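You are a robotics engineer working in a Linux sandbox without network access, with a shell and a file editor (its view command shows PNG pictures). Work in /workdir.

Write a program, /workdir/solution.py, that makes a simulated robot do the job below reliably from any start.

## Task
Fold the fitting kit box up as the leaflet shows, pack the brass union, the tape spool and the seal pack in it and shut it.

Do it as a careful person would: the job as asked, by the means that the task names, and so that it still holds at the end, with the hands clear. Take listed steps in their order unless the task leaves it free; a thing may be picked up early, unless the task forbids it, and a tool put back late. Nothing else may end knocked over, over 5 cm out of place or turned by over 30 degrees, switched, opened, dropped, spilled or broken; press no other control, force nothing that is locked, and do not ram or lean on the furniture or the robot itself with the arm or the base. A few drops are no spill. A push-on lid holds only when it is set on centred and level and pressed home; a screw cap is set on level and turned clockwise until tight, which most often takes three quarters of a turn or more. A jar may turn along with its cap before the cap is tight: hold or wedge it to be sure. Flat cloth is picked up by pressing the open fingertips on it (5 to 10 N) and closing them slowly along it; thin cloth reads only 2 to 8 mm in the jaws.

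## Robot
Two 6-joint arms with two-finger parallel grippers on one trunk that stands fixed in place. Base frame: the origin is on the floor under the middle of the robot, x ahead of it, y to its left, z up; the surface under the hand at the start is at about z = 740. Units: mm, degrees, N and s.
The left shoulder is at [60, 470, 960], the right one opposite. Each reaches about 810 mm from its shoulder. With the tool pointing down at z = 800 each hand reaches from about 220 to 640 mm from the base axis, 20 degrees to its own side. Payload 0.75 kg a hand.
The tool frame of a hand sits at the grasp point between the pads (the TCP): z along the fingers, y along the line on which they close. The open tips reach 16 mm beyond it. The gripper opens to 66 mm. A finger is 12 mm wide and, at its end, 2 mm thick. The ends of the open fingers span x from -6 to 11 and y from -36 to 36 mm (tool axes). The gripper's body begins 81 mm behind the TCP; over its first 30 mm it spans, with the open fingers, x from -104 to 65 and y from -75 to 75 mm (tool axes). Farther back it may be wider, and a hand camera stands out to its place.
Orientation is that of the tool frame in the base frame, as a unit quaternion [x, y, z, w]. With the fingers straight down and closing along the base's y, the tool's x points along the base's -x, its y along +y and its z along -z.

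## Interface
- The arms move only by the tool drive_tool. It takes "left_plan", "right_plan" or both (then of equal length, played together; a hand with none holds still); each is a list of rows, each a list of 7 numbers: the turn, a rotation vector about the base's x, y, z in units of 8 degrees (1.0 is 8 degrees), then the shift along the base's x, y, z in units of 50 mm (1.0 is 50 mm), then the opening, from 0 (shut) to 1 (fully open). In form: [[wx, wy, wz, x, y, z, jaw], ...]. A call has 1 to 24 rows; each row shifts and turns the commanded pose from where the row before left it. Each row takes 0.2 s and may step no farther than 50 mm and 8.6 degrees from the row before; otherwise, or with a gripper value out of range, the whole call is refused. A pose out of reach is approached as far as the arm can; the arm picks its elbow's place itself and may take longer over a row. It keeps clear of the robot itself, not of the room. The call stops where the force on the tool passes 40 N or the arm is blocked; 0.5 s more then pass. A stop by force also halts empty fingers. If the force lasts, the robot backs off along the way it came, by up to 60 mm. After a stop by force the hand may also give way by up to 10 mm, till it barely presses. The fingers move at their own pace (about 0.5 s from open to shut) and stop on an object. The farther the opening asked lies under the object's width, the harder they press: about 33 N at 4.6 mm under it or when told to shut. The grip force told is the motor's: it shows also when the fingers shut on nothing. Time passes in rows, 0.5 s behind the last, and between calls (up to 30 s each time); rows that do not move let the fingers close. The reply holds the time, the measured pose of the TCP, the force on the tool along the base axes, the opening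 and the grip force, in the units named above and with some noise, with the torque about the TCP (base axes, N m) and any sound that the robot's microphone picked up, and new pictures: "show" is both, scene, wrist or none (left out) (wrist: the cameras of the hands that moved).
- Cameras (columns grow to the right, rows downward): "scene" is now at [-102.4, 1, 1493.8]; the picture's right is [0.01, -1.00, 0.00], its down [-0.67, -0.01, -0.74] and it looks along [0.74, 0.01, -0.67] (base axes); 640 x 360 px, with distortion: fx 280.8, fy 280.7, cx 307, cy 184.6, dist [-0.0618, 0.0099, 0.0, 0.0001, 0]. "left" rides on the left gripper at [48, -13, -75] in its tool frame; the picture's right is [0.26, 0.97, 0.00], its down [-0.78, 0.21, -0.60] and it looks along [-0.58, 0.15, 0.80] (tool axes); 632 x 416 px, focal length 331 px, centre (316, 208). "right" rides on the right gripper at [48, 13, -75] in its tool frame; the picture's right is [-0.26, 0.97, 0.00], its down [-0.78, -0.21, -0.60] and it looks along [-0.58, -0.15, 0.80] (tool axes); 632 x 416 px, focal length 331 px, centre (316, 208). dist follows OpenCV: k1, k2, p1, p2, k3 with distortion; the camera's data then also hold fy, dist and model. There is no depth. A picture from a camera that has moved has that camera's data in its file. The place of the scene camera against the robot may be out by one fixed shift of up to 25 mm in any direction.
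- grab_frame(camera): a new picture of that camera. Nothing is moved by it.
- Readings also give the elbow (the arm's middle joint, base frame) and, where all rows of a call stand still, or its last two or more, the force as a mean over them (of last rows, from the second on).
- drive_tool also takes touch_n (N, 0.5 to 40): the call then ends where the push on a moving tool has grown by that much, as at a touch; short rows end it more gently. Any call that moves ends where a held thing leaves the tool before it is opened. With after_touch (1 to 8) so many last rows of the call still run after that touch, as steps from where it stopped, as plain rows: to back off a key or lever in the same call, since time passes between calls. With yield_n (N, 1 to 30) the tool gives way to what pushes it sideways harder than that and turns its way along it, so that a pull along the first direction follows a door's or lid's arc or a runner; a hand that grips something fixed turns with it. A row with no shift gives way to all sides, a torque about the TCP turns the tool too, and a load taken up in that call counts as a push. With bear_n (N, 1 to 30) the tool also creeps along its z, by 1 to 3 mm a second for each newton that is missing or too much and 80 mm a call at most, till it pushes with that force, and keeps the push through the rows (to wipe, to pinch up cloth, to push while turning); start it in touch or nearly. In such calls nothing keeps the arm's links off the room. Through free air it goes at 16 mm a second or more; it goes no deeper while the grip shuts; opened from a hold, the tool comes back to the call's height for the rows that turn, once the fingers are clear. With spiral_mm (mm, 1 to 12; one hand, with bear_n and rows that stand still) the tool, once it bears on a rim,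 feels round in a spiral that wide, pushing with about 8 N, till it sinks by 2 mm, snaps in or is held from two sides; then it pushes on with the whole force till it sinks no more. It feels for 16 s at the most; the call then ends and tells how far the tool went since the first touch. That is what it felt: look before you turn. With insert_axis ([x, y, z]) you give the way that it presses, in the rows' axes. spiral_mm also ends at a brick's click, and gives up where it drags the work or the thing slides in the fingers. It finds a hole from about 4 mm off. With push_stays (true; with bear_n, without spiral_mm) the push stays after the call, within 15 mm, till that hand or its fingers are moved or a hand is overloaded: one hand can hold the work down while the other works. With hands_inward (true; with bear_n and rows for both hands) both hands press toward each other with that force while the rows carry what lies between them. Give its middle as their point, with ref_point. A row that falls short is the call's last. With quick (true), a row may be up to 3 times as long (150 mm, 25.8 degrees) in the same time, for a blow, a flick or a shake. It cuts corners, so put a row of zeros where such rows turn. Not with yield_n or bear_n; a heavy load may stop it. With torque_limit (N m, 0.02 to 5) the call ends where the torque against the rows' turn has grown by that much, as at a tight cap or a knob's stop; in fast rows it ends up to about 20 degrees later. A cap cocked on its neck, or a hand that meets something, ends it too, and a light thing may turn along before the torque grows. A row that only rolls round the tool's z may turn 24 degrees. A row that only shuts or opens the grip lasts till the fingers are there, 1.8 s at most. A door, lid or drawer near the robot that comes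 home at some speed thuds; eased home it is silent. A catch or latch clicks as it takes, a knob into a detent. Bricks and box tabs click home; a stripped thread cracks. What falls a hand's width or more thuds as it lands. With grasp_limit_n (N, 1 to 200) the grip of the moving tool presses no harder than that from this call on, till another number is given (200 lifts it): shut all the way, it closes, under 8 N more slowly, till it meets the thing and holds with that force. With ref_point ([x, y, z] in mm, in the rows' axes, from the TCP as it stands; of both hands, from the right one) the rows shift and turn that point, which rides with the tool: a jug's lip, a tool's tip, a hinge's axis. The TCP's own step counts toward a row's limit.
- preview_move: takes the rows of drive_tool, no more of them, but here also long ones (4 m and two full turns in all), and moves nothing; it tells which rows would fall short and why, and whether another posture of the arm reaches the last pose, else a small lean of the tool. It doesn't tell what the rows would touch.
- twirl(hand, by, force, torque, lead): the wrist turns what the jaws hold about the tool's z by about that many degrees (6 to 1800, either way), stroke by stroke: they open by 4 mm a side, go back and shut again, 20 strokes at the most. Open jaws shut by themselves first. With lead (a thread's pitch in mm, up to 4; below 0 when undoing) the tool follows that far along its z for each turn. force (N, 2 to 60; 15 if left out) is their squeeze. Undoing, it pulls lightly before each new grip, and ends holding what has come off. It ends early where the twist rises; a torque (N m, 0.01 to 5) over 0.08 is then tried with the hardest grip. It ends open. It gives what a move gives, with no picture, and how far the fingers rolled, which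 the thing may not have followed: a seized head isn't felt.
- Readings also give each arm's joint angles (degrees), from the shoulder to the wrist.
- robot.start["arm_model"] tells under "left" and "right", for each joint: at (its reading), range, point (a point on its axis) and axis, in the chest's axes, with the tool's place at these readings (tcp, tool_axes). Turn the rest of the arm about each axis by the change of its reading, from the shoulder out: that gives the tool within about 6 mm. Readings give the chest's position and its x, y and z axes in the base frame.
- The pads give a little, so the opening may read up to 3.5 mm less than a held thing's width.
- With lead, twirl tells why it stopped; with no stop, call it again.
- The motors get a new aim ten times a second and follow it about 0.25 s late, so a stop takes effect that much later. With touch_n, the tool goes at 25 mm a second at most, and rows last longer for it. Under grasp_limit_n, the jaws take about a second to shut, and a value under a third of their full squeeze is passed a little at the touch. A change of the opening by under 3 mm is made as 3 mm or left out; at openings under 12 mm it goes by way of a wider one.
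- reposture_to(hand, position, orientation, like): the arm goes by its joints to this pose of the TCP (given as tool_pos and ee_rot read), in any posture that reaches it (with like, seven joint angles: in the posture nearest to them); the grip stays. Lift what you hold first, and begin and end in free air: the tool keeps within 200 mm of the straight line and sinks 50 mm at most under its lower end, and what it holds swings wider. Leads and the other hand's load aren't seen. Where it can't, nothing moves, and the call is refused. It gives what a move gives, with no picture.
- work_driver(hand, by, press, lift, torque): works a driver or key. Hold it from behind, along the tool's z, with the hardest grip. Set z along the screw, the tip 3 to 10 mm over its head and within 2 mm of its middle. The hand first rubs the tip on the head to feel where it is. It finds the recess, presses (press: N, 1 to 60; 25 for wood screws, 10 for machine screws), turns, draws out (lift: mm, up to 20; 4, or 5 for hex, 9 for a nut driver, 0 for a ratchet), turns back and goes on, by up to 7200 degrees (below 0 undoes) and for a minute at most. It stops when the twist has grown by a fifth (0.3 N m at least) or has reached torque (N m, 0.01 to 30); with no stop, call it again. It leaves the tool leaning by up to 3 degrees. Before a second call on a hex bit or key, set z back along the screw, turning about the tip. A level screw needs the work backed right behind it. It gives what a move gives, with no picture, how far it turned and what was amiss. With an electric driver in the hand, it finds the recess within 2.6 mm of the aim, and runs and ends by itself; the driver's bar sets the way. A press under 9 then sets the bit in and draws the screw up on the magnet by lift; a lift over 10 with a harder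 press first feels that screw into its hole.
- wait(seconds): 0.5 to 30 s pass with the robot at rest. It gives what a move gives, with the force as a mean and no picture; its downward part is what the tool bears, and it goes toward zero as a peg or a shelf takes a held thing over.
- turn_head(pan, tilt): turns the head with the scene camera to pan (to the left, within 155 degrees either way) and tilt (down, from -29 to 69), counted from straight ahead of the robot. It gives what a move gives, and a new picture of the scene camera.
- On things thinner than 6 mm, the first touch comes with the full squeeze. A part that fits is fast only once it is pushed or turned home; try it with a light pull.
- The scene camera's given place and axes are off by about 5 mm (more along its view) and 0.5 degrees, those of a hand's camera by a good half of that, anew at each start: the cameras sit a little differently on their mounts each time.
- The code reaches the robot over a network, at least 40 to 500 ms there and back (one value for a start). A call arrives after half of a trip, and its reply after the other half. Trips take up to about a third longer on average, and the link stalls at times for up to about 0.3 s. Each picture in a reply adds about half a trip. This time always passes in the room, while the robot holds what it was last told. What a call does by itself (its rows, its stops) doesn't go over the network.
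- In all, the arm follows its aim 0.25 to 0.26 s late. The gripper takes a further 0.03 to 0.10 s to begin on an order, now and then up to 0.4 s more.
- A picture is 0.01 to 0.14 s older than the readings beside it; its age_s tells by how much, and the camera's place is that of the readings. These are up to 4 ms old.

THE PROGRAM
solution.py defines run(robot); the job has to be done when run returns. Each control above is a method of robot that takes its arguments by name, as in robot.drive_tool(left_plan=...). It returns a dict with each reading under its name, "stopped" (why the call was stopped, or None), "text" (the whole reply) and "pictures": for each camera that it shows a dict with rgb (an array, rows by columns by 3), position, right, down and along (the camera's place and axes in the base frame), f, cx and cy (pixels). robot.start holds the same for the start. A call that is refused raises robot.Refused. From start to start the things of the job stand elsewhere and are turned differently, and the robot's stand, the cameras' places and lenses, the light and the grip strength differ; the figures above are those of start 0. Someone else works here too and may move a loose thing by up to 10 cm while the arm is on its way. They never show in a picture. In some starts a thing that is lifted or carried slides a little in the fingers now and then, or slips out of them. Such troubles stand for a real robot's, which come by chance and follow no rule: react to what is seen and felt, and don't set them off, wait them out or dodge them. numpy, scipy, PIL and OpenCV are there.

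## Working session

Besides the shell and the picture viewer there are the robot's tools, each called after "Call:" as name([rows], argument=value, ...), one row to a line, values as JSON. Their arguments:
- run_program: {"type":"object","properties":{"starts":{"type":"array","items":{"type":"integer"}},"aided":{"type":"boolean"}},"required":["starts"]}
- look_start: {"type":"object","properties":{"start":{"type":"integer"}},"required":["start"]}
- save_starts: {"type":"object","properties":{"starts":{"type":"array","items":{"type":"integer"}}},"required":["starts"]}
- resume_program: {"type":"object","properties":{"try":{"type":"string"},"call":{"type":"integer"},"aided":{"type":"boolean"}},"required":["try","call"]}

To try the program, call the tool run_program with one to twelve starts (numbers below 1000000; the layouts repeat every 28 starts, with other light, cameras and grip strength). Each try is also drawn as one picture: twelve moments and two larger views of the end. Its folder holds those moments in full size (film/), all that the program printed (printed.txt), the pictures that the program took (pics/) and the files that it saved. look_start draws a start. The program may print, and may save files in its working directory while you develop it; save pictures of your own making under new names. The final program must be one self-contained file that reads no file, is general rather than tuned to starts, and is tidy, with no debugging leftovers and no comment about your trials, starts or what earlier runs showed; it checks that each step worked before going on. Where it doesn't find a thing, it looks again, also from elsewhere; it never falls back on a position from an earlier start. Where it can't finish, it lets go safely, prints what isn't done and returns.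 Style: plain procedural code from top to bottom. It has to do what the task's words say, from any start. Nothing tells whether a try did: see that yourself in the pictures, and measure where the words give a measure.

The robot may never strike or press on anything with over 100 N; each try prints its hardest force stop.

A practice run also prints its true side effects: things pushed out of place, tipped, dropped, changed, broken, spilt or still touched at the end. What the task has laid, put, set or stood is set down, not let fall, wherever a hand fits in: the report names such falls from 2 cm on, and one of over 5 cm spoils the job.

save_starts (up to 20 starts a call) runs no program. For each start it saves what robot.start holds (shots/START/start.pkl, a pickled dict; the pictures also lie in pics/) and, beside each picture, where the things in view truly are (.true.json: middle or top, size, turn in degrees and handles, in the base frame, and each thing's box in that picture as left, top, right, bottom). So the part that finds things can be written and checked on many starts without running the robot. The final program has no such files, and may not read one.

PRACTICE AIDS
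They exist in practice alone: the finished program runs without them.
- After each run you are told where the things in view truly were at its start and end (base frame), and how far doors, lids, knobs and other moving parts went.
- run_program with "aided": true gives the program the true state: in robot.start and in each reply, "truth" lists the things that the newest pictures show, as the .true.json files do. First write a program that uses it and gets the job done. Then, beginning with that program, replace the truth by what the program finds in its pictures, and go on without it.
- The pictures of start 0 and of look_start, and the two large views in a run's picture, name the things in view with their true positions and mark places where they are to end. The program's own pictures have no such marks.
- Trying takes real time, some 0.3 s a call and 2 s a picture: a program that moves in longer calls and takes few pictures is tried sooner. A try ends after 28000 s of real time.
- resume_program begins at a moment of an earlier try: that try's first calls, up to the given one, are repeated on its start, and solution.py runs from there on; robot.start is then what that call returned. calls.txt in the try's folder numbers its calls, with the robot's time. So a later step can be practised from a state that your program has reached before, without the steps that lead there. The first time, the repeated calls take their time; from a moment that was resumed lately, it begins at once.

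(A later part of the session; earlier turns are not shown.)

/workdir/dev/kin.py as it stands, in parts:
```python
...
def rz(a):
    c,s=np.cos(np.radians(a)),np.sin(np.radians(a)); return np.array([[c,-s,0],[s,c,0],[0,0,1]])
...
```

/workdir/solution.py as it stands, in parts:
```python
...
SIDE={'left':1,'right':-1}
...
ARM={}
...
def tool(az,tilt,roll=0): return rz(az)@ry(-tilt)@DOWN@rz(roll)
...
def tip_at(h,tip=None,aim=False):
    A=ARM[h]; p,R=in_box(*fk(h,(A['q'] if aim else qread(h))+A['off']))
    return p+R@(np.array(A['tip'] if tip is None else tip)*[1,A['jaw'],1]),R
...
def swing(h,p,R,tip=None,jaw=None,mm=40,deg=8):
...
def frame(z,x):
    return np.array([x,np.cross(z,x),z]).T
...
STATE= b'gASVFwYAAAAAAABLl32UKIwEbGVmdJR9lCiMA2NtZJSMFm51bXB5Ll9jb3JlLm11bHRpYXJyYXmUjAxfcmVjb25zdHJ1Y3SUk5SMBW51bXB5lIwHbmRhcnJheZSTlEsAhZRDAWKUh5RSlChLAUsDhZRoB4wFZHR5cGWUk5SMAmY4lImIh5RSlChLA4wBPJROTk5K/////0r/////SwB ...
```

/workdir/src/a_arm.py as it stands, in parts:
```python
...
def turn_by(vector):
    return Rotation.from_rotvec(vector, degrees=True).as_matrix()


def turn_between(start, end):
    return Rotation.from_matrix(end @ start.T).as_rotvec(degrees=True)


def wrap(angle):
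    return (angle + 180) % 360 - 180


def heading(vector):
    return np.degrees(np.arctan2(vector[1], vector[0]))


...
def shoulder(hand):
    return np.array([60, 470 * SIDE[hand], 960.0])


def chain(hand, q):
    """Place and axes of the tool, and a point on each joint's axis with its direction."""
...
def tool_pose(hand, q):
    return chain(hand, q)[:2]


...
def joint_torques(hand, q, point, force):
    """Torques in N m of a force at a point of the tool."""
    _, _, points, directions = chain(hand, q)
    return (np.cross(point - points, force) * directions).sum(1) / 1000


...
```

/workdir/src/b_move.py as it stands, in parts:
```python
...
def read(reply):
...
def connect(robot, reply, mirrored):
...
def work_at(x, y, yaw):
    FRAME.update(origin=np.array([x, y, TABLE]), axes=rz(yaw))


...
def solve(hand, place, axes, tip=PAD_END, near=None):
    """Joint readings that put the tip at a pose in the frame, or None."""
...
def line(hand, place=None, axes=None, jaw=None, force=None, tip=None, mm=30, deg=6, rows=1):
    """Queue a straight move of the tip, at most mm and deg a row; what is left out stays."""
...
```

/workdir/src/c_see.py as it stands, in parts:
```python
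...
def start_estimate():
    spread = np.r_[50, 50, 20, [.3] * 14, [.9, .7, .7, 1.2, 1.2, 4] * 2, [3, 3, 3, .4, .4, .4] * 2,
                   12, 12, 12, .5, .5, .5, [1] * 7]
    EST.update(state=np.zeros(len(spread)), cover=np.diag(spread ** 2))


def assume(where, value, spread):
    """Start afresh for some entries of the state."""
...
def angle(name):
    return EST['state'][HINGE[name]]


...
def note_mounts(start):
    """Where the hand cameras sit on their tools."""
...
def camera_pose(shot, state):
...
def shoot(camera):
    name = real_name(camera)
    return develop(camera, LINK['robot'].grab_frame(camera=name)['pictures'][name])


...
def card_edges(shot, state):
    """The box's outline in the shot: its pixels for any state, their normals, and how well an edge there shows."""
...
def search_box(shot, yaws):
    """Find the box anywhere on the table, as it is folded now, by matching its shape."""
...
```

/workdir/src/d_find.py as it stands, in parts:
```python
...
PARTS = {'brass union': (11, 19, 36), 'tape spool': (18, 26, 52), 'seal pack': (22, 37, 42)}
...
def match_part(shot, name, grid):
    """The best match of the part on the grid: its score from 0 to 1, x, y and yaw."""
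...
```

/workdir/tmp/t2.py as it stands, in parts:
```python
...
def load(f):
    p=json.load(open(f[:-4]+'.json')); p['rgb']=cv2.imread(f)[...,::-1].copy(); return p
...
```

```bash
cd /workdir; cat >> src/d_find.py <<'E'


def lay_frame_on_box():
    work_at(*EST['state'][POSE])


def park(*hands):
    """Take hands out of the scene camera's view."""
    for hand in hands:
        line(hand, tip_at(hand, 'aim') * [1, 1, 0] + max(tip_at(hand, 'aim')[2], 200) * Z, force=0 * Z)
        swing(hand, *from_base(300, 500 * SIDE[hand], 260, tool(0, 0, 0)), 1)
    go()


def from_base(x, y, height, axes):
    """A pose over the table in the working frame."""
    return FRAME['axes'].T @ ([x, y, TABLE + height] - FRAME['origin']), FRAME['axes'].T @ axes


def turn_head(pan, tilt):
    read(LINK['robot'].turn_head(pan=pan * LINK['mirror'][1, 1], tilt=tilt))


def find_blank():
    for pan, tilt in ((0, 52), (20, 45), (-20, 45), (0, 62)):
        turn_head(pan, tilt)
        shot = shoot('scene')
        search_box(shot, range(0, 360, 4))
        if fit(shot) > .5:
            return
    raise RuntimeError('the box is not in sight')


def calibrate(hand):
    """Learn the errors of an arm and its camera from several views of the blank."""
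    s = SIDE[hand]
    x, y = EST['state'][:2]
    target = np.array([min(x, 410), max(s * y + 60, 110) * s, 0])
    for number, (tilt, roll) in enumerate(((0, 0), (30, 90), (25, 180), (5, -100), (35, 0))):
        axes = tool(-70 * s, tilt, roll * s)
        place, axes = from_base(*(target - 190 * axes @ ARM[hand]['mount'][1][:, 2]), axes)
        if solve(hand, place, axes) is not None:
            swing(hand, place, axes, 1)
            go(2)
            shot = shoot(hand)
            if number == 0:
                fit(shot, finger_edges)
            fit(shot)
    park(hand)
E
cat > dev/hook.py <<'E'


# ================================================================ DEBUG HOOK
import pickle,base64,sys,time,traceback
np.set_printoptions(linewidth=220,suppress=True,precision=1)
SH={'inner wall':'inner','wall top':'top','front wall':'front','right front ear':('ear',1,-1),'left front ear':('ear',-1,-1),'right back ear':('ear',1,1),'left back ear':('ear',-1,1),'right side':('side',1),'left side':('side',-1),'right lid wing':('wing',1),'left lid wing':('wing',-1),'back wall':'back','lid':'lid','lid flap':'flap'}
DBG=dict(calls=0,ang={},truth={},snaps=[],shots=[],f=None,depth=0,items={})
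def short(k): return k if isinstance(k,str) else k[0][0]+''.join('+' if v>0 else '-' for v in k[1:])
def log(*a):
    if DBG['f'] is None: DBG['f']=open('log.txt','w')
    print(' '.join(' '.join(map(str,a)).split()),file=DBG['f'],flush=True)
def ints(v): return ' '.join(f'{x:.0f}' for x in v).replace('-0 ','0 ')
def true_box():
    T=DBG['truth']
    if 'fitting kit box' not in T: return None
    A=[0j]; B=[complex(*T['fitting kit box']['centre'][:2])]
    for n,p in {'front wall':-81.5j,'back wall':81.5j,'right side':81.5,'left side':-81.5}.items():
        if 'fitting kit box '+n in T: A.append(p); B.append(complex(*T['fitting kit box '+n]['pivot'][:2]))
    A=np.array(A);B=np.array(B); z=((B-B.mean())*np.conj(A-A.mean())).sum()+3000*np.exp(1j*np.radians(T['fitting kit box']['yaw'])); z/=abs(z); c=B.mean()-z*A.mean()
    x=np.array([c.real,c.imag,np.degrees(np.angle(z))%360])
    return x if LINK['mirror'][1,1]>0 else np.array([x[0],-x[1],(180-x[2])%360])
def news():
    s=''; T=DBG['truth']; b=true_box(); mir=LINK['mirror'][1,1]
    if b is not None:
        d=FRAME['axes'].T@(np.r_[b[:2],0]-FRAME['origin']); y=wrap(b[2]-heading(FRAME['axes'][:,0])); t=T['fitting kit box']
        if FRAME['origin'][0] and max(abs(d[0]),abs(d[1]),abs(y),t['tilt'],t['centre'][2]-741.5)>1.6: s+=f" box[{d[0]:.0f} {d[1]:.0f} {y:.0f}]"+(f"t{t['tilt']}" if t['tilt'] else '')
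    for n,x in T.items():
        if 'now' in x:
            k=SH[n[16:]]
            if mir<0 and not isinstance(k,str): k=(k[0],-k[1],*k[2:])
            if abs(x['now']-DBG['ang'].get(k,0))>.9: s+=f" {short(k)}={x['now']:.0f}"; DBG['ang'][k]=x['now']
        if n in PARTS:
            p=np.r_[x['centre'],x['tilt']]*[1,mir,1,1]
            if abs(p-DBG['items'].get(n,0)).max()>2.5: s+=f" {n[:5]}[{ints(p)}]"; DBG['items'][n]=p
    return s
class Spy:
    def __init__(s,robot): s.r=robot; s.start=robot.start; s.Refused=robot.Refused; s.see(robot.start)
    def see(s,r):
        if 'truth' in r: DBG['truth']={x['name']:x for x in r['truth']}
    def __getattr__(s,n):
        def f(**k):
            r=getattr(s.r,n)(**k); DBG['calls']+=1; s.see(r)
            extra=[l for l in r['text'].split('\n') if l.startswith(('heard','sound'))]
            if extra: log('  SOUND',extra)
            if r.get('stopped'): log('  STOP',r['stopped'][:90])
            return r
        return f
def caller():
    f=sys._getframe(2); return f'{f.f_code.co_name}:{f.f_lineno}'
def wrap_all():
    G=globals(); go0,fit0,wait0,develop0=G['go'],G['fit'],G['wait'],G['develop']
    def go(*a,**k):
        hands=[h for h in SIDE if ARM[h]['rows']]; who=caller()
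        try: return go0(*a,**k)
        finally:
            s=f"#{DBG['calls']} {LINK['reply']['time_s']:.0f}s {who}"
            for h in hands: s+=f" {h[0]}[{ints(tip_at(h))}] e[{ints(tip_at(h)-tip_at(h,'aim'))}] g{ARM[h]['width']:.0f}"
            log(s+news())
    def wait(t):
        wait0(t); s=news()
        if s: log(f"#{DBG['calls']} waited"+s)
    def fit(shot,*a):
        r=fit0(shot,*a); b=true_box(); x=EST['state']
        if a: log(f"  fingers {r:.2f}")
        else: log(f"  #{DBG['calls']} fit {shot['camera']} {r:.2f} at {ints(x[:3])}"+('' if b is None else f" err {np.r_[x[:2]-b[:2],wrap(x[2]-b[2])]} "+' '.join(f"{short(k)}{x[i]:.0f}/{DBG['ang'].get(k,0):.0f}" for k,i in HINGE.items() if abs(x[i]-DBG['ang'].get(k,0))>3)))
        return r
    def develop(camera,picture):
        DBG['shots'].append(dict(call=DBG['calls'],camera=camera,est=pickle.dumps((EST,ARM,LINK['mirror'])),truth=DBG['truth'],picture=dict(picture,rgb=cv2.imencode('.png',picture['rgb'])[1])))
        return develop0(camera,picture)
    G.update(go=go,fit=fit,wait=wait,develop=develop)
    def traced(n,f):
        def g(*a,**k):
            if DBG['depth']==0 and 'mirror' in LINK: DBG['snaps'].append((DBG['calls'],n,a,pickle.dumps(({q:G[q] for q in KEEP if q in G},LINK['mirror'],DBG['ang']))))
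            log(f"== {n}{a} call {DBG['calls']}"); DBG['depth']+=1
            try: return f(*a,**k)
            except Exception as e: log('EXC',n,repr(e)); raise
            finally: DBG['depth']-=1
        return g
    for n in TRACE:
        if n in G: G[n]=traced(n,G[n])
KEEP=('ARM','FRAME','EST','FOUND')
TRACE='find_blank calibrate clear_the_way drag_blank fold_side fold_ear fold_front raise_back fold_wing crease_wing fold_flap pack shut_lid pick put_down shift_tray'.split()
run0=globals().get('run')
def run(robot):
    wrap_all(); robot=Spy(robot)
    try:
        if STATE:
            DBG['calls'],blob=pickle.loads(base64.b64decode(STATE)); g,mirror,DBG['ang']=pickle.loads(blob)
            for q,v in g.items(): globals()[q].update(v)
            LINK.update(robot=robot,mirror=mirror); read(robot.start)
        (globals().get('main') or run0)(robot)
    except Exception: log(traceback.format_exc()); print(traceback.format_exc()[-400:])
    finally:
        log('END',DBG['calls'],'calls',{short(k):round(v) for k,v in DBG['ang'].items()},'joint errors',EST['state'][17:29])
        pickle.dump(DBG['snaps'],open('snaps.pkl','wb')); pickle.dump(DBG['shots'],open('shots.pkl','wb'))
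E
cat > dev/build.py <<'E'
"""build.py [final | [main.py] [rundir call]]"""
import sys,glob,pickle,base64,os
os.chdir('/workdir'); a=sys.argv[1:]
s=''.join(open(f).read() for f in sorted(glob.glob('src/*.py')))
if a!=['final']:
    if a and a[0].endswith('.py'): s+='\n\n'+open(a.pop(0)).read()
    s+=open('dev/hook.py').read(); state=None
    if a:
        x=[x for x in pickle.load(open(glob.glob(f'runs/{a[0]}*/snaps.pkl')[0],'rb')) if x[0]==int(a[1])][-1]; print('resume at',x[:3]); state=base64.b64encode(pickle.dumps((x[0],x[3])))
    s+=f'STATE={state}\n'
open('solution.py','w').write(s); compile(s,'solution.py','exec')
E
cat > tmp/m1.py <<'E'
def main(robot):
    reply = robot.start
    for mirrored in (False, True):
        start_estimate(); connect(robot, reply, mirrored); note_mounts(robot.start)
        park('left', 'right'); find_blank(); reply = LINK['reply']
        if abs(wrap(EST['state'][2] - 180)) <= 90: break
    for h in SIDE: calibrate(h)
    shot = shoot('scene'); fit(shot)
    for name in PARTS:
        sc, x, y, yaw = match_part(shot, name, GRID); log(name, sc, x, y, yaw, DBG['items'].get(name))
        h = 'left' if y > 0 else 'right'; az = heading([x, y, 0] - shoulder(h))
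        for tilt in range(0, 60, 5):
            axes = tool(az, tilt, 0)
            if np.linalg.norm([x, y, 745] - axes[:, 2] * 216 - shoulder(h)) < 580: break
        for d in (110, 60):
            swing(h, np.array([x, y, 10]) - axes[:, 2] * d, axes, 1); go(2); shoot(h)
        park(h)
E
python3 dev/build.py tmp/m1.py
```

```text
(no output)
```

Call:
run_program(starts=[6,9,14,2], aided=true)

```text
start 6: the program ran to its end; ended at 95 s after 44 calls; force stops 0; side effects: none; picture: runs/053_start6/film.png
truly, at the start (base frame, mm): fitting kit box middle [352.0, 32.0, 741.0], turned -25.0 degrees; brass union middle [537.0, 477.0, 752.0], turned -135.0 degrees; fitting kit box inside top [352.0, 33.0, 743.0], turned -25.0 degrees; tape spool middle [256.0, 415.0, 749.0], turned 82.0 degrees; seal pack middle [468.0, -232.0, 751.0], turned 146.0 degrees; fitting kit box front wall middle [306.0, -65.0, 741.0], turned to -0.0 degrees (shut 90.0, open 0.0); fitting kit box left side middle [255.0, 77.0, 741.0], turned to -0.0 degrees (shut 90.0, open 0.0); fitting kit box left front ear middle [209.0, -20.0, 741.0], turned to -0.0 degrees (shut 90.0, open 0.0); fitting kit box wall top middle [294.0, -91.0, 741.0], turned to -0.0 degrees (shut 90.0, open 0.0); fitting kit box inner wall middle [282.0, -117.0, 741.0], turned to 0.0 degrees (shut 90.0, open 0.0); fitting kit box right side middle [449.0, -14.0, 741.0], turned to -0.0 degrees (shut 90.0, open 0.0); fitting kit box back wall middle [397.0, 129.0, 741.0], turned to -0.0 degrees (shut 90.0, open 0.0); fitting kit box right front ear middle [403.0, -111.0, 741.0], turned to -0.0 degrees (shut 90.0, open 0.0); fitting kit box left back ear middle [300.0, 174.0, 741.0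], turned to 0.0 degrees (shut 90.0, open 0.0); fitting kit box right back ear middle [494.0, 83.0, 741.0], turned to 0.0 degrees (shut 90.0, open 0.0); fitting kit box left lid wing middle [354.0, 265.0, 741.0], turned to 0.0 degrees (shut 90.0, open 0.0)
truly, at the end (base frame, mm): fitting kit box middle [352.0, 32.0, 741.0], turned -25.0 degrees; brass union middle [537.0, 477.0, 752.0], turned -135.0 degrees; fitting kit box inside top [352.0, 33.0, 743.0], turned -25.0 degrees; tape spool middle [256.0, 415.0, 749.0], turned 82.0 degrees; seal pack middle [468.0, -232.0, 751.0], turned 146.0 degrees; fitting kit box left lid wing middle [354.0, 265.0, 741.0], turned to 0.0 degrees (shut 90.0, open 0.0); fitting kit box lid flap middle [482.0, 310.0, 741.0], turned to 0.0 degrees (shut 90.0, open 0.0); fitting kit box lid middle [440.0, 221.0, 741.0], turned to 0.0 degrees (shut 90.0, open 0.0); fitting kit box left back ear middle [300.0, 174.0, 741.0], turned to 0.0 degrees (shut 90.0, open 0.0)
truly, parts that move: fitting kit box front wall turns from 90 (shut) to 0 (open) degrees: -0 at the start, -0 to -0 on the way, -0 at the end; fitting kit box left side turns from 90 (shut) to 0 (open) degrees: -0 at the start, -0 to -0 on the way, -0 at the end; fitting kit box left front ear turns from 90 (shut) to 0 (open) degrees: -0 at the start, -0 to -0 on the way, -0 at the end; fitting kit box wall top turns from 90 (shut) to 0 (open) degrees: -0 at the start, -0 to -0 on the way, -0 at the end; fitting kit box inner wall turns from 90 (shut) to 0 (open) degrees: 0 at the start, 0 to 0 on the way, 0 at the end; fitting kit box right side turns from 90 (shut) to 0 (open) degrees: -0 at the start, -0 to -0 on the way, -0 at the end; fitting kit box back wall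 turns from 90 (shut) to 0 (open) degrees: -0 at the start, -0 to -0 on the way, -0 at the end; fitting kit box right front ear turns from 90 (shut) to 0 (open) degrees: -0 at the start, -0 to -0 on the way, -0 at the end

start 9: the program ran to its end; ended at 98 s after 43 calls; force stops 0; side effects: none; picture: runs/053_start9/film.png
truly, at the start (base frame, mm): fitting kit box middle [426.0, 31.0, 741.0], turned -162.0 degrees; brass union middle [550.0, 282.0, 752.0], turned -83.0 degrees; fitting kit box inside top [426.0, 30.0, 743.0], turned -162.0 degrees; tape spool middle [458.0, 366.0, 749.0], turned 126.0 degrees; seal pack middle [653.0, -314.0, 751.0], turned 31.0 degrees; fitting kit box right side middle [324.0, -1.0, 741.0], turned to -0.0 degrees (shut 90.0, open 0.0); fitting kit box right back ear middle [356.0, -103.0, 741.0], turned to 0.0 degrees (shut 90.0, open 0.0); fitting kit box inner wall middle [376.0, 188.0, 741.0], turned to -0.0 degrees (shut 90.0, open 0.0); fitting kit box wall top middle [384.0, 161.0, 741.0], turned to -0.0 degrees (shut 90.0, open 0.0); fitting kit box front wall middle [393.0, 133.0, 741.0], turned to -0.0 degrees (shut 90.0, open 0.0); fitting kit box right front ear middle [291.0, 101.0, 741.0], turned to -0.0 degrees (shut 90.0, open 0.0); fitting kit box right lid wing middle [398.0, -201.0, 741.0], turned to 0.0 degrees (shut 90.0, open 0.0); fitting kit box back wall middle [458.0, -71.0, 741.0], turned to -0.0 degrees (shut 90.0, open 0.0); fitting kit box left front ear middle [495.0, 166.0, 741.0], turned to -0.0 degrees (shut 90.0, open 0.0); fitting kit box lid middle [489.0, -168.0, 741.0], turned to 0.0 degrees (shut 90.0, open 0.0); fitting kit box left side middle [528.0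, 64.0, 741.0], turned to -0.0 degrees (shut 90.0, open 0.0)
truly, at the end (base frame, mm): fitting kit box middle [426.0, 31.0, 741.0], turned -162.0 degrees; brass union middle [550.0, 282.0, 752.0], turned -83.0 degrees; fitting kit box inside top [426.0, 30.0, 743.0], turned -162.0 degrees; tape spool middle [458.0, 366.0, 749.0], turned 126.0 degrees; seal pack middle [653.0, -314.0, 751.0], turned 31.0 degrees; fitting kit box inner wall middle [376.0, 188.0, 741.0], turned to -0.0 degrees (shut 90.0, open 0.0); fitting kit box right lid wing middle [398.0, -201.0, 741.0], turned to 0.0 degrees (shut 90.0, open 0.0); fitting kit box lid flap middle [519.0, -261.0, 741.0], turned to 0.0 degrees (shut 90.0, open 0.0); fitting kit box wall top middle [384.0, 161.0, 741.0], turned to -0.0 degrees (shut 90.0, open 0.0)
truly, parts that move: fitting kit box right side turns from 90 (shut) to 0 (open) degrees: -0 at the start, -0 to -0 on the way, -0 at the end; fitting kit box right back ear turns from 90 (shut) to 0 (open) degrees: 0 at the start, 0 to 0 on the way, 0 at the end; fitting kit box inner wall turns from 90 (shut) to 0 (open) degrees: -0 at the start, -0 to -0 on the way, -0 at the end; fitting kit box wall top turns from 90 (shut) to 0 (open) degrees: -0 at the start, -0 to -0 on the way, -0 at the end; fitting kit box front wall turns from 90 (shut) to 0 (open) degrees: -0 at the start, -0 to -0 on the way, -0 at the end; fitting kit box right front ear turns from 90 (shut) to 0 (open) degrees: -0 at the start, -0 to -0 on the way, -0 at the end; fitting kit box right lid wing turns from 90 (shut) to 0 (open) degrees: 0 at the start, 0 to 0 on the way, 0 at the end; fitting kit box back wall turns from 90 (shut) to 0 (open) degrees: -0 at the start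, -0 to -0 on the way, -0 at the end

start 14: the program ran to its end; ended at 95 s after 43 calls; force stops 0; side effects: none; picture: runs/053_start14/film.png
truly, at the start (base frame, mm): fitting kit box middle [450.0, -3.0, 741.0], turned 157.0 degrees; brass union middle [643.0, 214.0, 752.0], turned -119.0 degrees; fitting kit box inside top [450.0, -4.0, 743.0], turned 157.0 degrees; tape spool middle [505.0, 273.0, 749.0], turned -129.0 degrees; seal pack middle [468.0, -439.0, 751.0], turned -145.0 degrees; fitting kit box right lid wing middle [278.0, -160.0, 741.0], turned to 0.0 degrees (shut 90.0, open 0.0); fitting kit box right back ear middle [310.0, -58.0, 741.0], turned to 0.0 degrees (shut 90.0, open 0.0); fitting kit box back wall middle [408.0, -101.0, 741.0], turned to -0.0 degrees (shut 90.0, open 0.0); fitting kit box lid middle [368.0, -195.0, 741.0], turned to -0.0 degrees (shut 90.0, open 0.0); fitting kit box right front ear middle [395.0, 138.0, 741.0], turned to -0.0 degrees (shut 90.0, open 0.0); fitting kit box right side middle [352.0, 40.0, 741.0], turned to -0.0 degrees (shut 90.0, open 0.0); fitting kit box lid flap middle [329.0, -284.0, 741.0], turned to 0.0 degrees (shut 90.0, open 0.0); fitting kit box left lid wing middle [455.0, -236.0, 741.0], turned to 0.0 degrees (shut 90.0, open 0.0); fitting kit box left back ear middle [507.0, -143.0, 741.0], turned to 0.0 degrees (shut 90.0, open 0.0); fitting kit box front wall middle [493.0, 96.0, 741.0], turned to -0.0 degrees (shut 90.0, open 0.0); fitting kit box wall top middle [504.0, 123.0, 741.0], turned to -0.0 degrees (shut 90.0, open 0.0)
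truly, at the end (base frame, mm): fitting kit box middle [450.0, -3.0, 741.0], turned 157.0 degrees; brass union middle [643.0, 214.0, 752.0], turned -119.0 degrees; fitting kit box inside top [450.0, -4.0, 743.0], turned 157.0 degrees; tape spool middle [505.0, 273.0, 749.0], turned -129.0 degrees; seal pack middle [468.0, -439.0, 751.0], turned -145.0 degrees; fitting kit box lid flap middle [329.0, -284.0, 741.0], turned to 0.0 degrees (shut 90.0, open 0.0); fitting kit box left lid wing middle [455.0, -236.0, 741.0], turned to 0.0 degrees (shut 90.0, open 0.0); fitting kit box lid middle [368.0, -195.0, 741.0], turned to -0.0 degrees (shut 90.0, open 0.0); fitting kit box right lid wing middle [278.0, -160.0, 741.0], turned to 0.0 degrees (shut 90.0, open 0.0)
truly, parts that move: fitting kit box right lid wing turns from 90 (shut) to 0 (open) degrees: 0 at the start, 0 to 0 on the way, 0 at the end; fitting kit box right back ear turns from 90 (shut) to 0 (open) degrees: 0 at the start, 0 to 0 on the way, 0 at the end; fitting kit box back wall turns from 90 (shut) to 0 (open) degrees: -0 at the start, -0 to -0 on the way, -0 at the end; fitting kit box lid turns from 90 (shut) to 0 (open) degrees: -0 at the start, -0 to -0 on the way, -0 at the end; fitting kit box right front ear turns from 90 (shut) to 0 (open) degrees: -0 at the start, -0 to -0 on the way, -0 at the end; fitting kit box right side turns from 90 (shut) to 0 (open) degrees: -0 at the start, -0 to -0 on the way, -0 at the end; fitting kit box lid flap turns from 90 (shut) to 0 (open) degrees: 0 at the start, 0 to 0 on the way, 0 at the end; fitting kit box left lid wing turns from 90 (shut) to 0 (open) degrees: 0 at the start, 0 to 0 on the way, 0 at the end

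start 2: the program ran to its end; ended at 84 s after 41 calls; force stops 0; side effects: none; picture: runs/053_start2/film.png
truly, at the start (base frame, mm): fitting kit box middle [462.0, 145.0, 741.0], turned 177.0 degrees; brass union middle [397.0, 356.0, 752.0], turned 130.0 degrees; fitting kit box inside top [462.0, 143.0, 743.0], turned 177.0 degrees; tape spool middle [334.0, 432.0, 749.0], turned -8.0 degrees; seal pack middle [406.0, -334.0, 751.0], turned 31.0 degrees; fitting kit box right lid wing middle [356.0, -63.0, 741.0], turned to 0.0 degrees (shut 90.0, open 0.0); fitting kit box right back ear middle [350.0, 43.0, 741.0], turned to 0.0 degrees (shut 90.0, open 0.0); fitting kit box right front ear middle [360.0, 257.0, 741.0], turned to -0.0 degrees (shut 90.0, open 0.0); fitting kit box lid middle [453.0, -64.0, 741.0], turned to 0.0 degrees (shut 90.0, open 0.0); fitting kit box inner wall middle [470.0, 309.0, 741.0], turned to -0.0 degrees (shut 90.0, open 0.0); fitting kit box back wall middle [457.0, 38.0, 741.0], turned to -0.0 degrees (shut 90.0, open 0.0); fitting kit box wall top middle [469.0, 281.0, 741.0], turned to -0.0 degrees (shut 90.0, open 0.0); fitting kit box right side middle [355.0, 150.0, 741.0], turned to -0.0 degrees (shut 90.0, open 0.0); fitting kit box front wall middle [467.0, 252.0, 741.0], turned to -0.0 degrees (shut 90.0, open 0.0); fitting kit box lid flap middle [448.0, -162.0, 741.0], turned to 0.0 degrees (shut 90.0, open 0.0); fitting kit box left lid wing middle [549.0, -72.0, 741.0], turned to 0.0 degrees (shut 90.0, open 0.0)
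truly, at the end (base frame, mm): fitting kit box middle [462.0, 145.0, 741.0], turned 177.0 degrees; brass union middle [397.0, 356.0, 752.0], turned 130.0 degrees; fitting kit box inside top [462.0, 143.0, 743.0], turned 177.0 degrees; tape spool middle [334.0, 432.0, 749.0], turned -8.0 degrees; seal pack middle [406.0, -334.0, 751.0], turned 31.0 degrees; fitting kit box right front ear middle [360.0, 257.0, 741.0], turned to -0.0 degrees (shut 90.0, open 0.0); fitting kit box inner wall middle [470.0, 309.0, 741.0], turned to -0.0 degrees (shut 90.0, open 0.0); fitting kit box wall top middle [469.0, 281.0, 741.0], turned to -0.0 degrees (shut 90.0, open 0.0); fitting kit box front wall middle [467.0, 252.0, 741.0], turned to -0.0 degrees (shut 90.0, open 0.0); fitting kit box right side middle [355.0, 150.0, 741.0], turned to -0.0 degrees (shut 90.0, open 0.0)
truly, parts that move: fitting kit box right lid wing turns from 90 (shut) to 0 (open) degrees: 0 at the start, 0 to 0 on the way, 0 at the end; fitting kit box right back ear turns from 90 (shut) to 0 (open) degrees: 0 at the start, 0 to 0 on the way, 0 at the end; fitting kit box right front ear turns from 90 (shut) to 0 (open) degrees: -0 at the start, -0 to -0 on the way, -0 at the end; fitting kit box lid turns from 90 (shut) to 0 (open) degrees: 0 at the start, 0 to 0 on the way, 0 at the end; fitting kit box inner wall turns from 90 (shut) to 0 (open) degrees: -0 at the start, -0 to -0 on the way, -0 at the end; fitting kit box back wall turns from 90 (shut) to 0 (open) degrees: -0 at the start, -0 to -0 on the way, -0 at the end; fitting kit box wall top turns from 90 (shut) to 0 (open) degrees: -0 at the start, -0 to -0 on the way, -0 at the end; fitting kit box right side turns from 90 (shut) to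 0 (open) degrees: -0 at the start, -0 to -0 on the way, -0 at the end
```

```bash
cd /workdir; ls runs | tail -4; for r in $(ls -d runs/* | tail -4); do echo $r; grep -v "park:\|calibrate:" $r/log.txt | cut -c1-200; done
```

```text
053_start14
053_start2
053_start6
053_start9
runs/053_start14
== find_blank() call 1
#3 fit scene 0.79 at 434 6 157 err [-15.8 9.2 -0.2]
== calibrate('left',) call 3
fingers 1.00
#5 fit left 0.99 at 451 1 157 err [ 1.1 4.1 -0. ]
#7 fit left 0.69 at 454 1 156 err [ 3.2 3.7 -0.2]
#10 fit left 0.68 at 454 1 156 err [ 3.4 3.4 -0.2]
#12 fit left 0.99 at 454 0 156 err [ 3.8 2.7 -0.2]
#14 fit left 0.99 at 454 -1 156 err [ 3.7 2.3 -0.1]
== calibrate('right',) call 15
fingers 1.00
#17 fit right 1.00 at 449 -5 156 err [-1.4 -1.7 -0.7]
#19 fit right 0.82 at 448 -5 156 err [-1.9 -2.1 -0.8]
#22 fit right 0.78 at 449 -5 156 err [-1.9 -2.2 -0.8]
#24 fit right 0.58 at 448 -6 156 err [-2.1 -2.7 -0.8]
#26 fit right 0.95 at 449 -6 156 err [-1.7 -3.2 -0.7]
#28 fit scene 0.80 at 449 -6 156 err [-1.3 -2.9 -1.2]
brass union 0.8763697147369385 637.0 204.0 0 [643. 214. 752. 0.]
#29 72s main:674 l[610 214 117] e[-1 -2 1] g66
#31 74s main:674 l[621 209 69] e[-2 -2 1] g66
tape spool 0.7823171019554138 508.0 270.0 0 [505. 273. 749. 0.]
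#34 82s main:674 l[508 269 119] e[0 -1 -1] g66
#36 83s main:674 l[508 269 69] e[0 -1 -1] g66
seal pack 0.8969495296478271 460.0 -441.0 217 [ 468. -439. 751. 0.]
#39 90s main:674 r[459 -442 118] e[-1 -1 -2] g66
#41 92s main:674 r[459 -441 68] e[-1 0 -2] g66
END 43 calls {} joint errors [ 1.2 0.1 -0.2 -1.7 -1.1 -0.7 -0.8 0. -0.2 0.8 2.8 0.2]
runs/053_start2
== find_blank() call 1
#3 fit scene 0.97 at 452 140 177 err [-10.6 -4.7 0.1]
== calibrate('left',) call 3
fingers 0.93
#5 fit left 0.98 at 456 145 177 err [-6.6 -0.1 0.1]
#8 fit left 0.98 at 455 145 177 err [-7.3 0.3 0.1]
#10 fit left 0.99 at 455 145 177 err [-7.3 0.6 0.1]
#12 fit left 0.93 at 454 146 177 err [-8.2 1.5 0.2]
== calibrate('right',) call 13
fingers 1.00
#15 fit right 0.97 at 455 147 177 err [-7.7 2.2 0.4]
#17 fit right 0.99 at 454 147 177 err [-7.6 2.1 0.3]
#20 fit right 0.99 at 454 147 177 err [-8.2 1.7 0.3]
#22 fit right 0.95 at 454 146 177 err [-8.1 1.7 0.2]
#24 fit right 0.98 at 454 146 177 err [-8. 1.7 0.2]
#26 fit scene 0.98 at 454 146 177 err [-7.9 1.6 0.3]
brass union 0.9128138422966003 388.0 357.0 0 [397. 356. 752. 0.]
#27 65s main:674 l[388 359 122] e[0 2 2] g66
#29 67s main:674 l[387 358 71] e[-1 1 1] g66
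tape spool 0.7535945177078247 328.0 435.0 0 [334. 432. 749. 0.]
#32 72s main:674 l[327 434 119] e[-1 -1 -1] g66
#34 74s main:674 l[326 433 68] e[-2 -2 -2] g66
seal pack 0.8581585884094238 400.0 -333.0 35 [ 406. -334. 751. 0.]
#37 80s main:674 r[401 -334 116] e[1 -1 -4] g66
#39 81s main:674 r[401 -334 65] e[1 -1 -5] g66
END 41 calls {} joint errors [ 0.8 -0.3 0.5 -2.5 1.6 -4.3 0.2 -0.4 0.2 1. 1.6 2.8]
runs/053_start6
== find_blank() call 1
#3 fit scene 0.88 at 346 31 335 err [-6.3 -0.7 -0.3]
== find_blank() call 4
#6 fit scene 0.88 at 346 -31 205 err [-6.2 0.8 0.3]
== calibrate('left',) call 6
fingers 1.00
#8 fit left 0.99 at 349 -27 205 err [-2.3 4.5 0.1]
#10 fit left 0.91 at 349 -26 205 err [-2.7 5.6 0.2]
#13 fit left 0.95 at 350 -26 205 err [-2. 6.1 0.1]
#15 fit left 1.00 at 349 -26 205 err [-2.8 6. 0.1]
#17 fit left 0.99 at 348 -27 205 err [-3.6 4.9 0.1]
== calibrate('right',) call 18
fingers 1.00
#20 fit right 1.00 at 348 -28 205 err [-3.7 4.2 0.1]
#23 fit right 0.90 at 351 -27 205 err [-0.8 5. 0.4]
#25 fit right 0.99 at 351 -27 205 err [-0.8 4.6 0.4]
#27 fit right 0.98 at 351 -27 206 err [-0.4 4.5 0.5]
#29 fit scene 0.88 at 351 -27 206 err [-0.8 4.7 0.5]
brass union 0.8998695015907288 538.0 -468.0 0 [ 537. -477. 752. 0.]
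#30 73s main:674 r[533 -469 124] e[-5 -1 4] g66
#32 75s main:674 r[534 -469 74] e[-4 -1 4] g66
tape spool 0.7750726938247681 259.0 -411.0 0 [ 256. -415. 749. 0.]
#35 80s main:674 r[253 -412 119] e[-6 -1 -1] g66
#37 82s main:674 r[253 -409 71] e[-6 2 1] g66
seal pack 0.8734169006347656 466.0 237.0 35 [468. 232. 751. 0.]
#40 89s main:674 l[463 241 120] e[-3 4 -0] g66
#42 91s main:674 l[463 240 69] e[-3 3 -1] g66
END 44 calls {} joint errors [ 0. 0.3 0.3 -3.4 1.2 3.1 0.4 0.5 -0.6 0.1 -0.3 6.7]
runs/053_start9
== find_blank() call 1
#3 fit scene 1.00 at 418 32 197 err [-7.5 1.5 -0.7]
== calibrate('left',) call 3
fingers 1.00
#5 fit left 0.99 at 423 34 197 err [-3.1 2.7 -0.4]
#7 fit left 0.99 at 421 33 197 err [-4.2 1.8 -0.2]
#10 fit left 1.00 at 421 32 197 err [-4.3 1. -0.2]
#12 fit left 0.99 at 421 32 197 err [-4.4 1.1 -0.2]
#14 fit left 0.98 at 421 33 197 err [-4.5 1.5 -0.2]
== calibrate('right',) call 15
fingers 1.00
#17 fit right 0.99 at 424 35 198 err [-1.6 3.6 0.1]
#19 fit right 0.98 at 426 36 198 err [0.9 4.9 0.5]
#22 fit right 1.00 at 427 36 198 err [1. 4.9 0.5]
#24 fit right 0.99 at 427 36 198 err [0.9 4.5 0.5]
#26 fit right 0.99 at 426 35 198 err [0.8 4.1 0.4]
#28 fit scene 1.00 at 426 35 198 err [0.3 4. 0.2]
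brass union 0.9012373089790344 547.0 285.0 0 [550. 282. 752. 0.]
#29 74s main:674 l[546 284 120] e[-1 -1 -0] g66
#31 76s main:674 l[547 283 70] e[0 -2 0] g66
tape spool 0.7486681938171387 457.0 369.0 0 [458. 366. 749. 0.]
#34 82s main:674 l[455 370 119] e[-2 1 -1] g66
#36 84s main:674 l[457 370 69] e[0 1 -1] g66
seal pack 0.8902699947357178 658.0 -309.0 28 [ 653. -314. 751. 0.]
#39 92s main:674 r[631 -316 118] e[0 0 2] g66
#41 94s main:674 r[644 -313 71] e[1 0 3] g66
END 43 calls {} joint errors [ 0.2 0.1 -0.1 -1.9 0.9 0.4 0.5 -0.1 0.1 0.4 -1.8 -1.8]
```

```bash
cd /workdir; cat > dev/off.py <<'E'
"""offline helpers"""
import pickle,json,sys,time,glob
exec(''.join(open(f).read() for f in sorted(glob.glob('/workdir/src/*.py'))))
exec(open('/workdir/dev/hook.py').read().split('run0=')[0])
def shots(run):
    return pickle.load(open(glob.glob(f'/workdir/runs/{run}/shots.pkl')[0],'rb'))
def restore(s):
    e,a,m=pickle.loads(s['est']); EST.update(e); ARM.update(a); LINK['mirror']=m; DBG['truth']=s['truth']; work_at(*EST['state'][:3])
    return develop(s['camera'],dict(s['picture'],rgb=cv2.imdecode(s['picture']['rgb'],1)))
def overlay(shot,scale=1):
    im=(shot['rgb']*110).clip(0,255).astype('u1')[...,::-1].copy(); im[shot['clear']==0]//=2; im=cv2.resize(im,None,fx=scale,fy=scale)
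    for u in card_edges(shot,EST['state'])[0](EST['state']): cv2.circle(im,tuple(np.int32(((u+.5)*scale-.5)*16)),16,(0,0,255),-1,shift=4)
    return im
def montage(ims,n,name='tmp/a.png'):
    h=max(i.shape[0] for i in ims); w=max(i.shape[1] for i in ims); ims=[np.pad(i,((0,h-i.shape[0]),(0,w-i.shape[1]),(0,0))) for i in ims]
    ims+=[ims[0]*0]*(-len(ims)%n); cv2.imwrite(name,np.vstack([np.hstack(ims[i:i+n]) for i in range(0,len(ims),n)]))
E
cat > tmp/t8.py <<'E'
exec(open('dev/off.py').read())
ims=[]
for s in shots('053_start14'):
    if s['camera']=='scene' or s['call']>27: continue
    shot=restore(s); fit(shot); ims.append(cv2.resize(overlay(shot),None,fx=.75,fy=.75))
montage(ims[:8],4)
E
python3 tmp/t8.py
```

```text
(no output)
```

View /workdir/tmp/a.png

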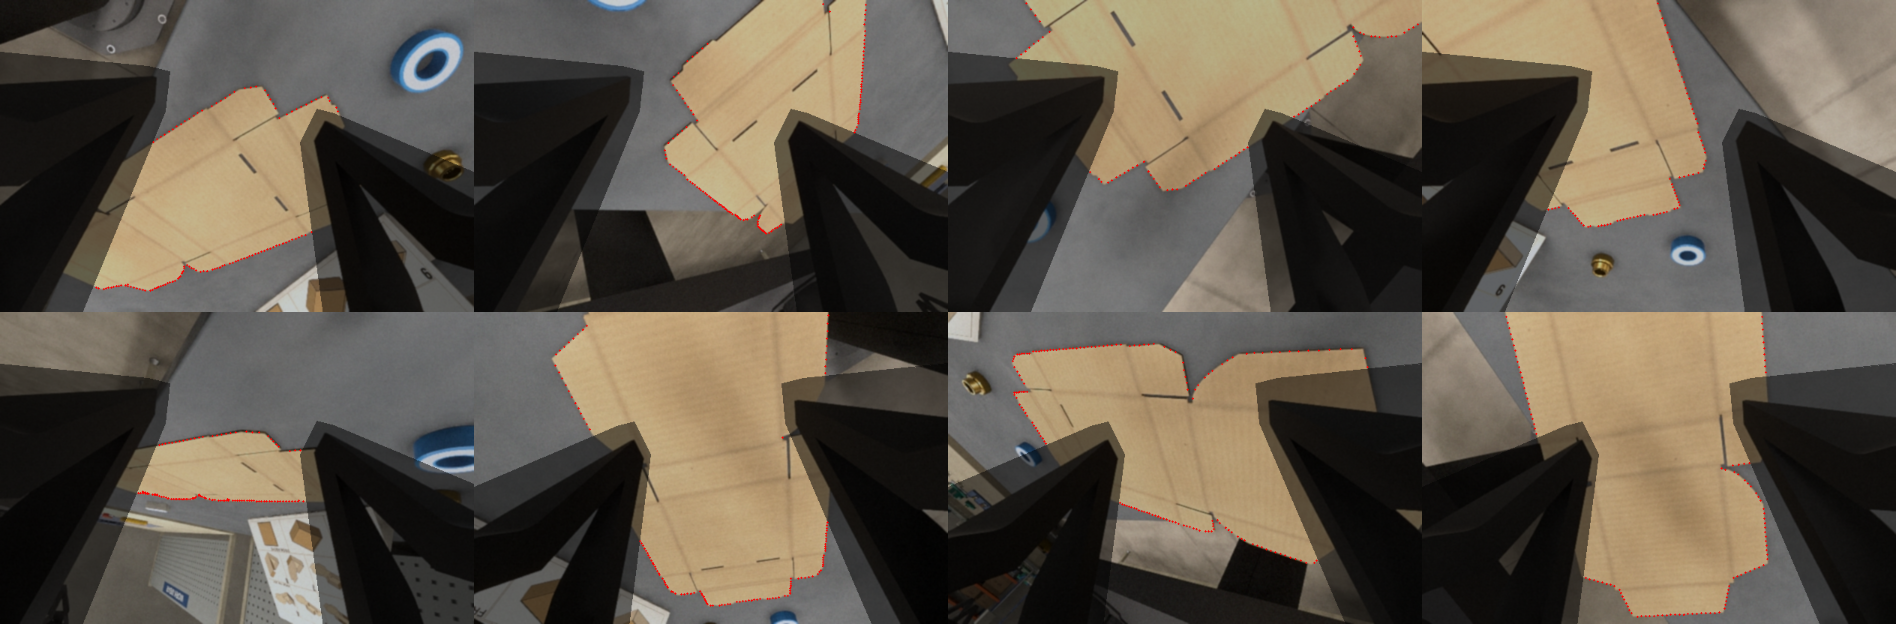

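```bash
cd /workdir; cat > tmp/t9.py <<'E'
exec(open('dev/off.py').read())
from scipy.optimize import least_squares
np.set_printoptions(precision=2)
data={}
for run in sys.argv[1:]:
    S=shots(run)
    for s in S:
        if s['camera']=='scene': continue
        shot=restore(s); h=s['camera']; key=(run,h)
        if key not in data:
            fit(shot,finger_edges); data[key]=dict(m=EST['state'][MOUNT[h]].copy(),mc=EST['cover'][MOUNT[h],MOUNT[h]].copy(),obs=[])
        if fit(shot)<.55: continue
        x=EST['state']; b=true_box(); bx=x[:3].copy()
        # free camera, box fixed at its estimate; then moved rigidly to the truth
        assume(slice(0,47),x[:47].copy(),.001); assume(JITTER,x[JITTER].copy(),[10,10,10,3,3,3,.4])
        if fit(shot)<.55: continue
        eye,view=camera_pose(shot,EST['state']); C=EST['cover'][47:53,47:53]; T=rz(b[2]-bx[2])
        data[key]['obs'].append((shot['joints'],T@(eye-[*bx[:2],0])+[*b[:2],0],T@view,C,shot['eye'],shot['view']))
pickle.dump(data,open('tmp/cal2.pkl','wb'))
E
python3 tmp/t9.py 053_start14 053_start2 053_start6 053_start9
cat > tmp/t10.py <<'E'
exec(open('dev/off.py').read())
from scipy.optimize import least_squares
np.set_printoptions(precision=2)
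data=pickle.load(open('tmp/cal2.pkl','rb'))
def grav(h,q):
    _, axes, points, _ = chain(h, q); w=np.zeros(6)
    for kg, centre, joints in ((.8, .32 * points[1] + .68 * points[2], 2), (.75, .45 * points[2] + .55 * points[4], 3),(.85, points[4] + axes @ [-8, 0, 85], 6)):
        w[:joints] += joint_torques(h, q, centre, -9.81 * kg * Z)[:joints]
    return w
for d,(run,h) in zip(data.values(),data): d['g']=[grav(h,o[0]) for o in d['obs']]
def resid(p,g,d,h,model,raw=False):
    out=[]
    for (q,eye,view,C,e0,v0),w in zip(d['obs'],d['g']):
        dq=p[:6].copy()
        if 'flex' in model: dq+=g[:6]*w
        if 'play' in model: dq+=g[6:12]*np.tanh(w/.15)
        pl,ax=tool_pose(h,q+dq); e=pl+ax@(e0+p[6:9]); v=ax@v0@turn_by(p[9:12])
        if 'base' in model: e=e+p[12:15]
        r=np.r_[eye-e,turn_between(v,view)]
        out.append(r if raw else np.linalg.solve(np.linalg.cholesky(C+np.diag([.3]*3+[.05]*3)**2),r))
    if raw: return np.array(out)
    return np.r_[np.ravel(out),p[:6]/[1,1,1,2,2,4],np.linalg.solve(np.linalg.cholesky(d['mc']),p[6:12]-d['m']),p[12:]/5]
for model in ('','base','flex','play','flex base','play base'):
    N=len(data); f=lambda x:np.concatenate([resid(x[12+15*i:27+15*i],x[:12],d,k[1],model) for i,(k,d) in enumerate(data.items())]+[x[:12]/3])
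    r=least_squares(f,np.zeros(12+15*N),loss='soft_l1',max_nfev=12,method='trf'); print(model,'cost',round(r.cost),len(r.fun),r.x[:12])
    if model in ('base','play base'):
        for i,(k,d) in enumerate(data.items()): print('  ',k,len(d['obs']),r.x[12+15*i:18+15*i],r.x[24+15*i:27+15*i],np.sqrt((resid(r.x[12+15*i:27+15*i],r.x[:12],d,k[1],model,1)**2).mean(0)))
E
time python3 tmp/t10.py
```

```text
 cost 521 384 [0. 0. 0. 0. 0. 0. 0. 0. 0. 0. 0. 0.]
base cost 506 384 [0. 0. 0. 0. 0. 0. 0. 0. 0. 0. 0. 0.]
   ('053_start14', 'left') 5 [ 0.93  0.35 -0.08 -1.62 -1.22 -0.31] [-0.1  -0.25 -0.09] [2.04 0.92 0.84 0.16 0.32 0.21]
   ('053_start14', 'right') 5 [-0.41  0.07 -0.47  0.72  2.6  -0.18] [ 0.3  -0.12  0.13] [4.81 1.55 0.54 0.46 0.59 0.26]
   ('053_start2', 'left') 6 [ 0.74  0.29 -0.61 -2.88  1.72 -3.01] [0.41 0.09 0.13] [3.63 1.79 0.71 0.39 0.71 0.25]
   ('053_start2', 'right') 5 [-0.5   0.12 -0.39  1.05  1.57  2.12] [0.17 0.2  0.09] [3.05 1.13 1.58 0.26 0.56 0.19]
   ('053_start6', 'left') 5 [-0.25  0.34  0.2  -2.43  1.29  1.27] [ 0.09 -0.25  0.16] [1.57 4.71 1.9  0.82 0.8  0.18]
   ('053_start6', 'right') 6 [-0.71  0.14  0.14  1.   -0.28  3.88] [-0.23  0.17  0.09] [2.96 3.11 1.36 0.46 0.4  0.32]
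   ('053_start9', 'left') 5 [ 0.5   0.47 -0.48 -1.85  0.81  0.39] [ 0.3  -0.35  0.12] [1.53 1.18 0.77 0.13 0.26 0.06]
   ('053_start9', 'right') 5 [ 0.45 -1.19  0.9   0.   -1.57 -1.47] [-0.31 -0.37  0.28] [1.03 3.21 0.7  0.42 0.23 0.18]
flex cost 496 384 [ 0.    0.02 -0.07 -0.01 -0.13 -0.03 -0.   -0.    0.   -0.    0.   -0.  ]
play cost 381 384 [ 0.    0.    0.    0.    0.    0.    0.    0.14 -0.23 -0.08  0.05 -0.2 ]
flex base cost 292 384 [ 0.    0.04 -0.12 -0.1   0.56 -0.03 -0.   -0.   -0.    0.   -0.    0.  ]
play base cost 366 384 [ 0.    0.    0.    0.    0.    0.    0.    0.15 -0.22 -0.07  0.06 -0.19]
   ('053_start14', 'left') 5 [ 0.94  0.18  0.13 -1.67 -1.23 -0.35] [-0.19 -0.24 -0.07] [1.93 0.87 0.8  0.13 0.31 0.19]
   ('053_start14', 'right') 5 [-0.61  0.16 -0.62  0.77  2.83 -0.21] [ 0.42 -0.07  0.18] [2.96 1.61 0.55 0.36 0.45 0.31]
   ('053_start2', 'left') 6 [ 0.75  0.31 -0.61 -2.91  1.87 -3.36] [0.5  0.09 0.19] [2.87 1.59 0.74 0.33 0.58 0.18]
   ('053_start2', 'right') 5 [-0.42  0.07 -0.36  0.9   1.67  2.33] [0.2  0.23 0.12] [2.91 0.98 1.61 0.3  0.55 0.18]
   ('053_start6', 'left') 5 [-0.19  0.31  0.16 -2.79  1.37  1.68] [ 0.1  -0.33  0.22] [1.61 4.03 1.7  0.71 0.61 0.26]
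   ('053_start6', 'right') 6 [-0.31  0.03  0.3   0.63 -0.34  4.54] [-0.33  0.22  0.2 ] [1.68 1.63 1.35 0.29 0.21 0.27]
   ('053_start9', 'left') 5 [ 0.53  0.36 -0.39 -1.98  0.93  0.47] [ 0.34 -0.4   0.2 ] [1.4  0.81 0.74 0.08 0.24 0.05]
   ('053_start9', 'right') 5 [ 0.38 -1.32  1.18  0.19 -1.74 -1.66] [-0.4  -0.46  0.35] [0.85 2.69 0.9  0.27 0.16 0.1 ]
real	1m23.704s
user	1m29.975s
sys	0m0.164s
```

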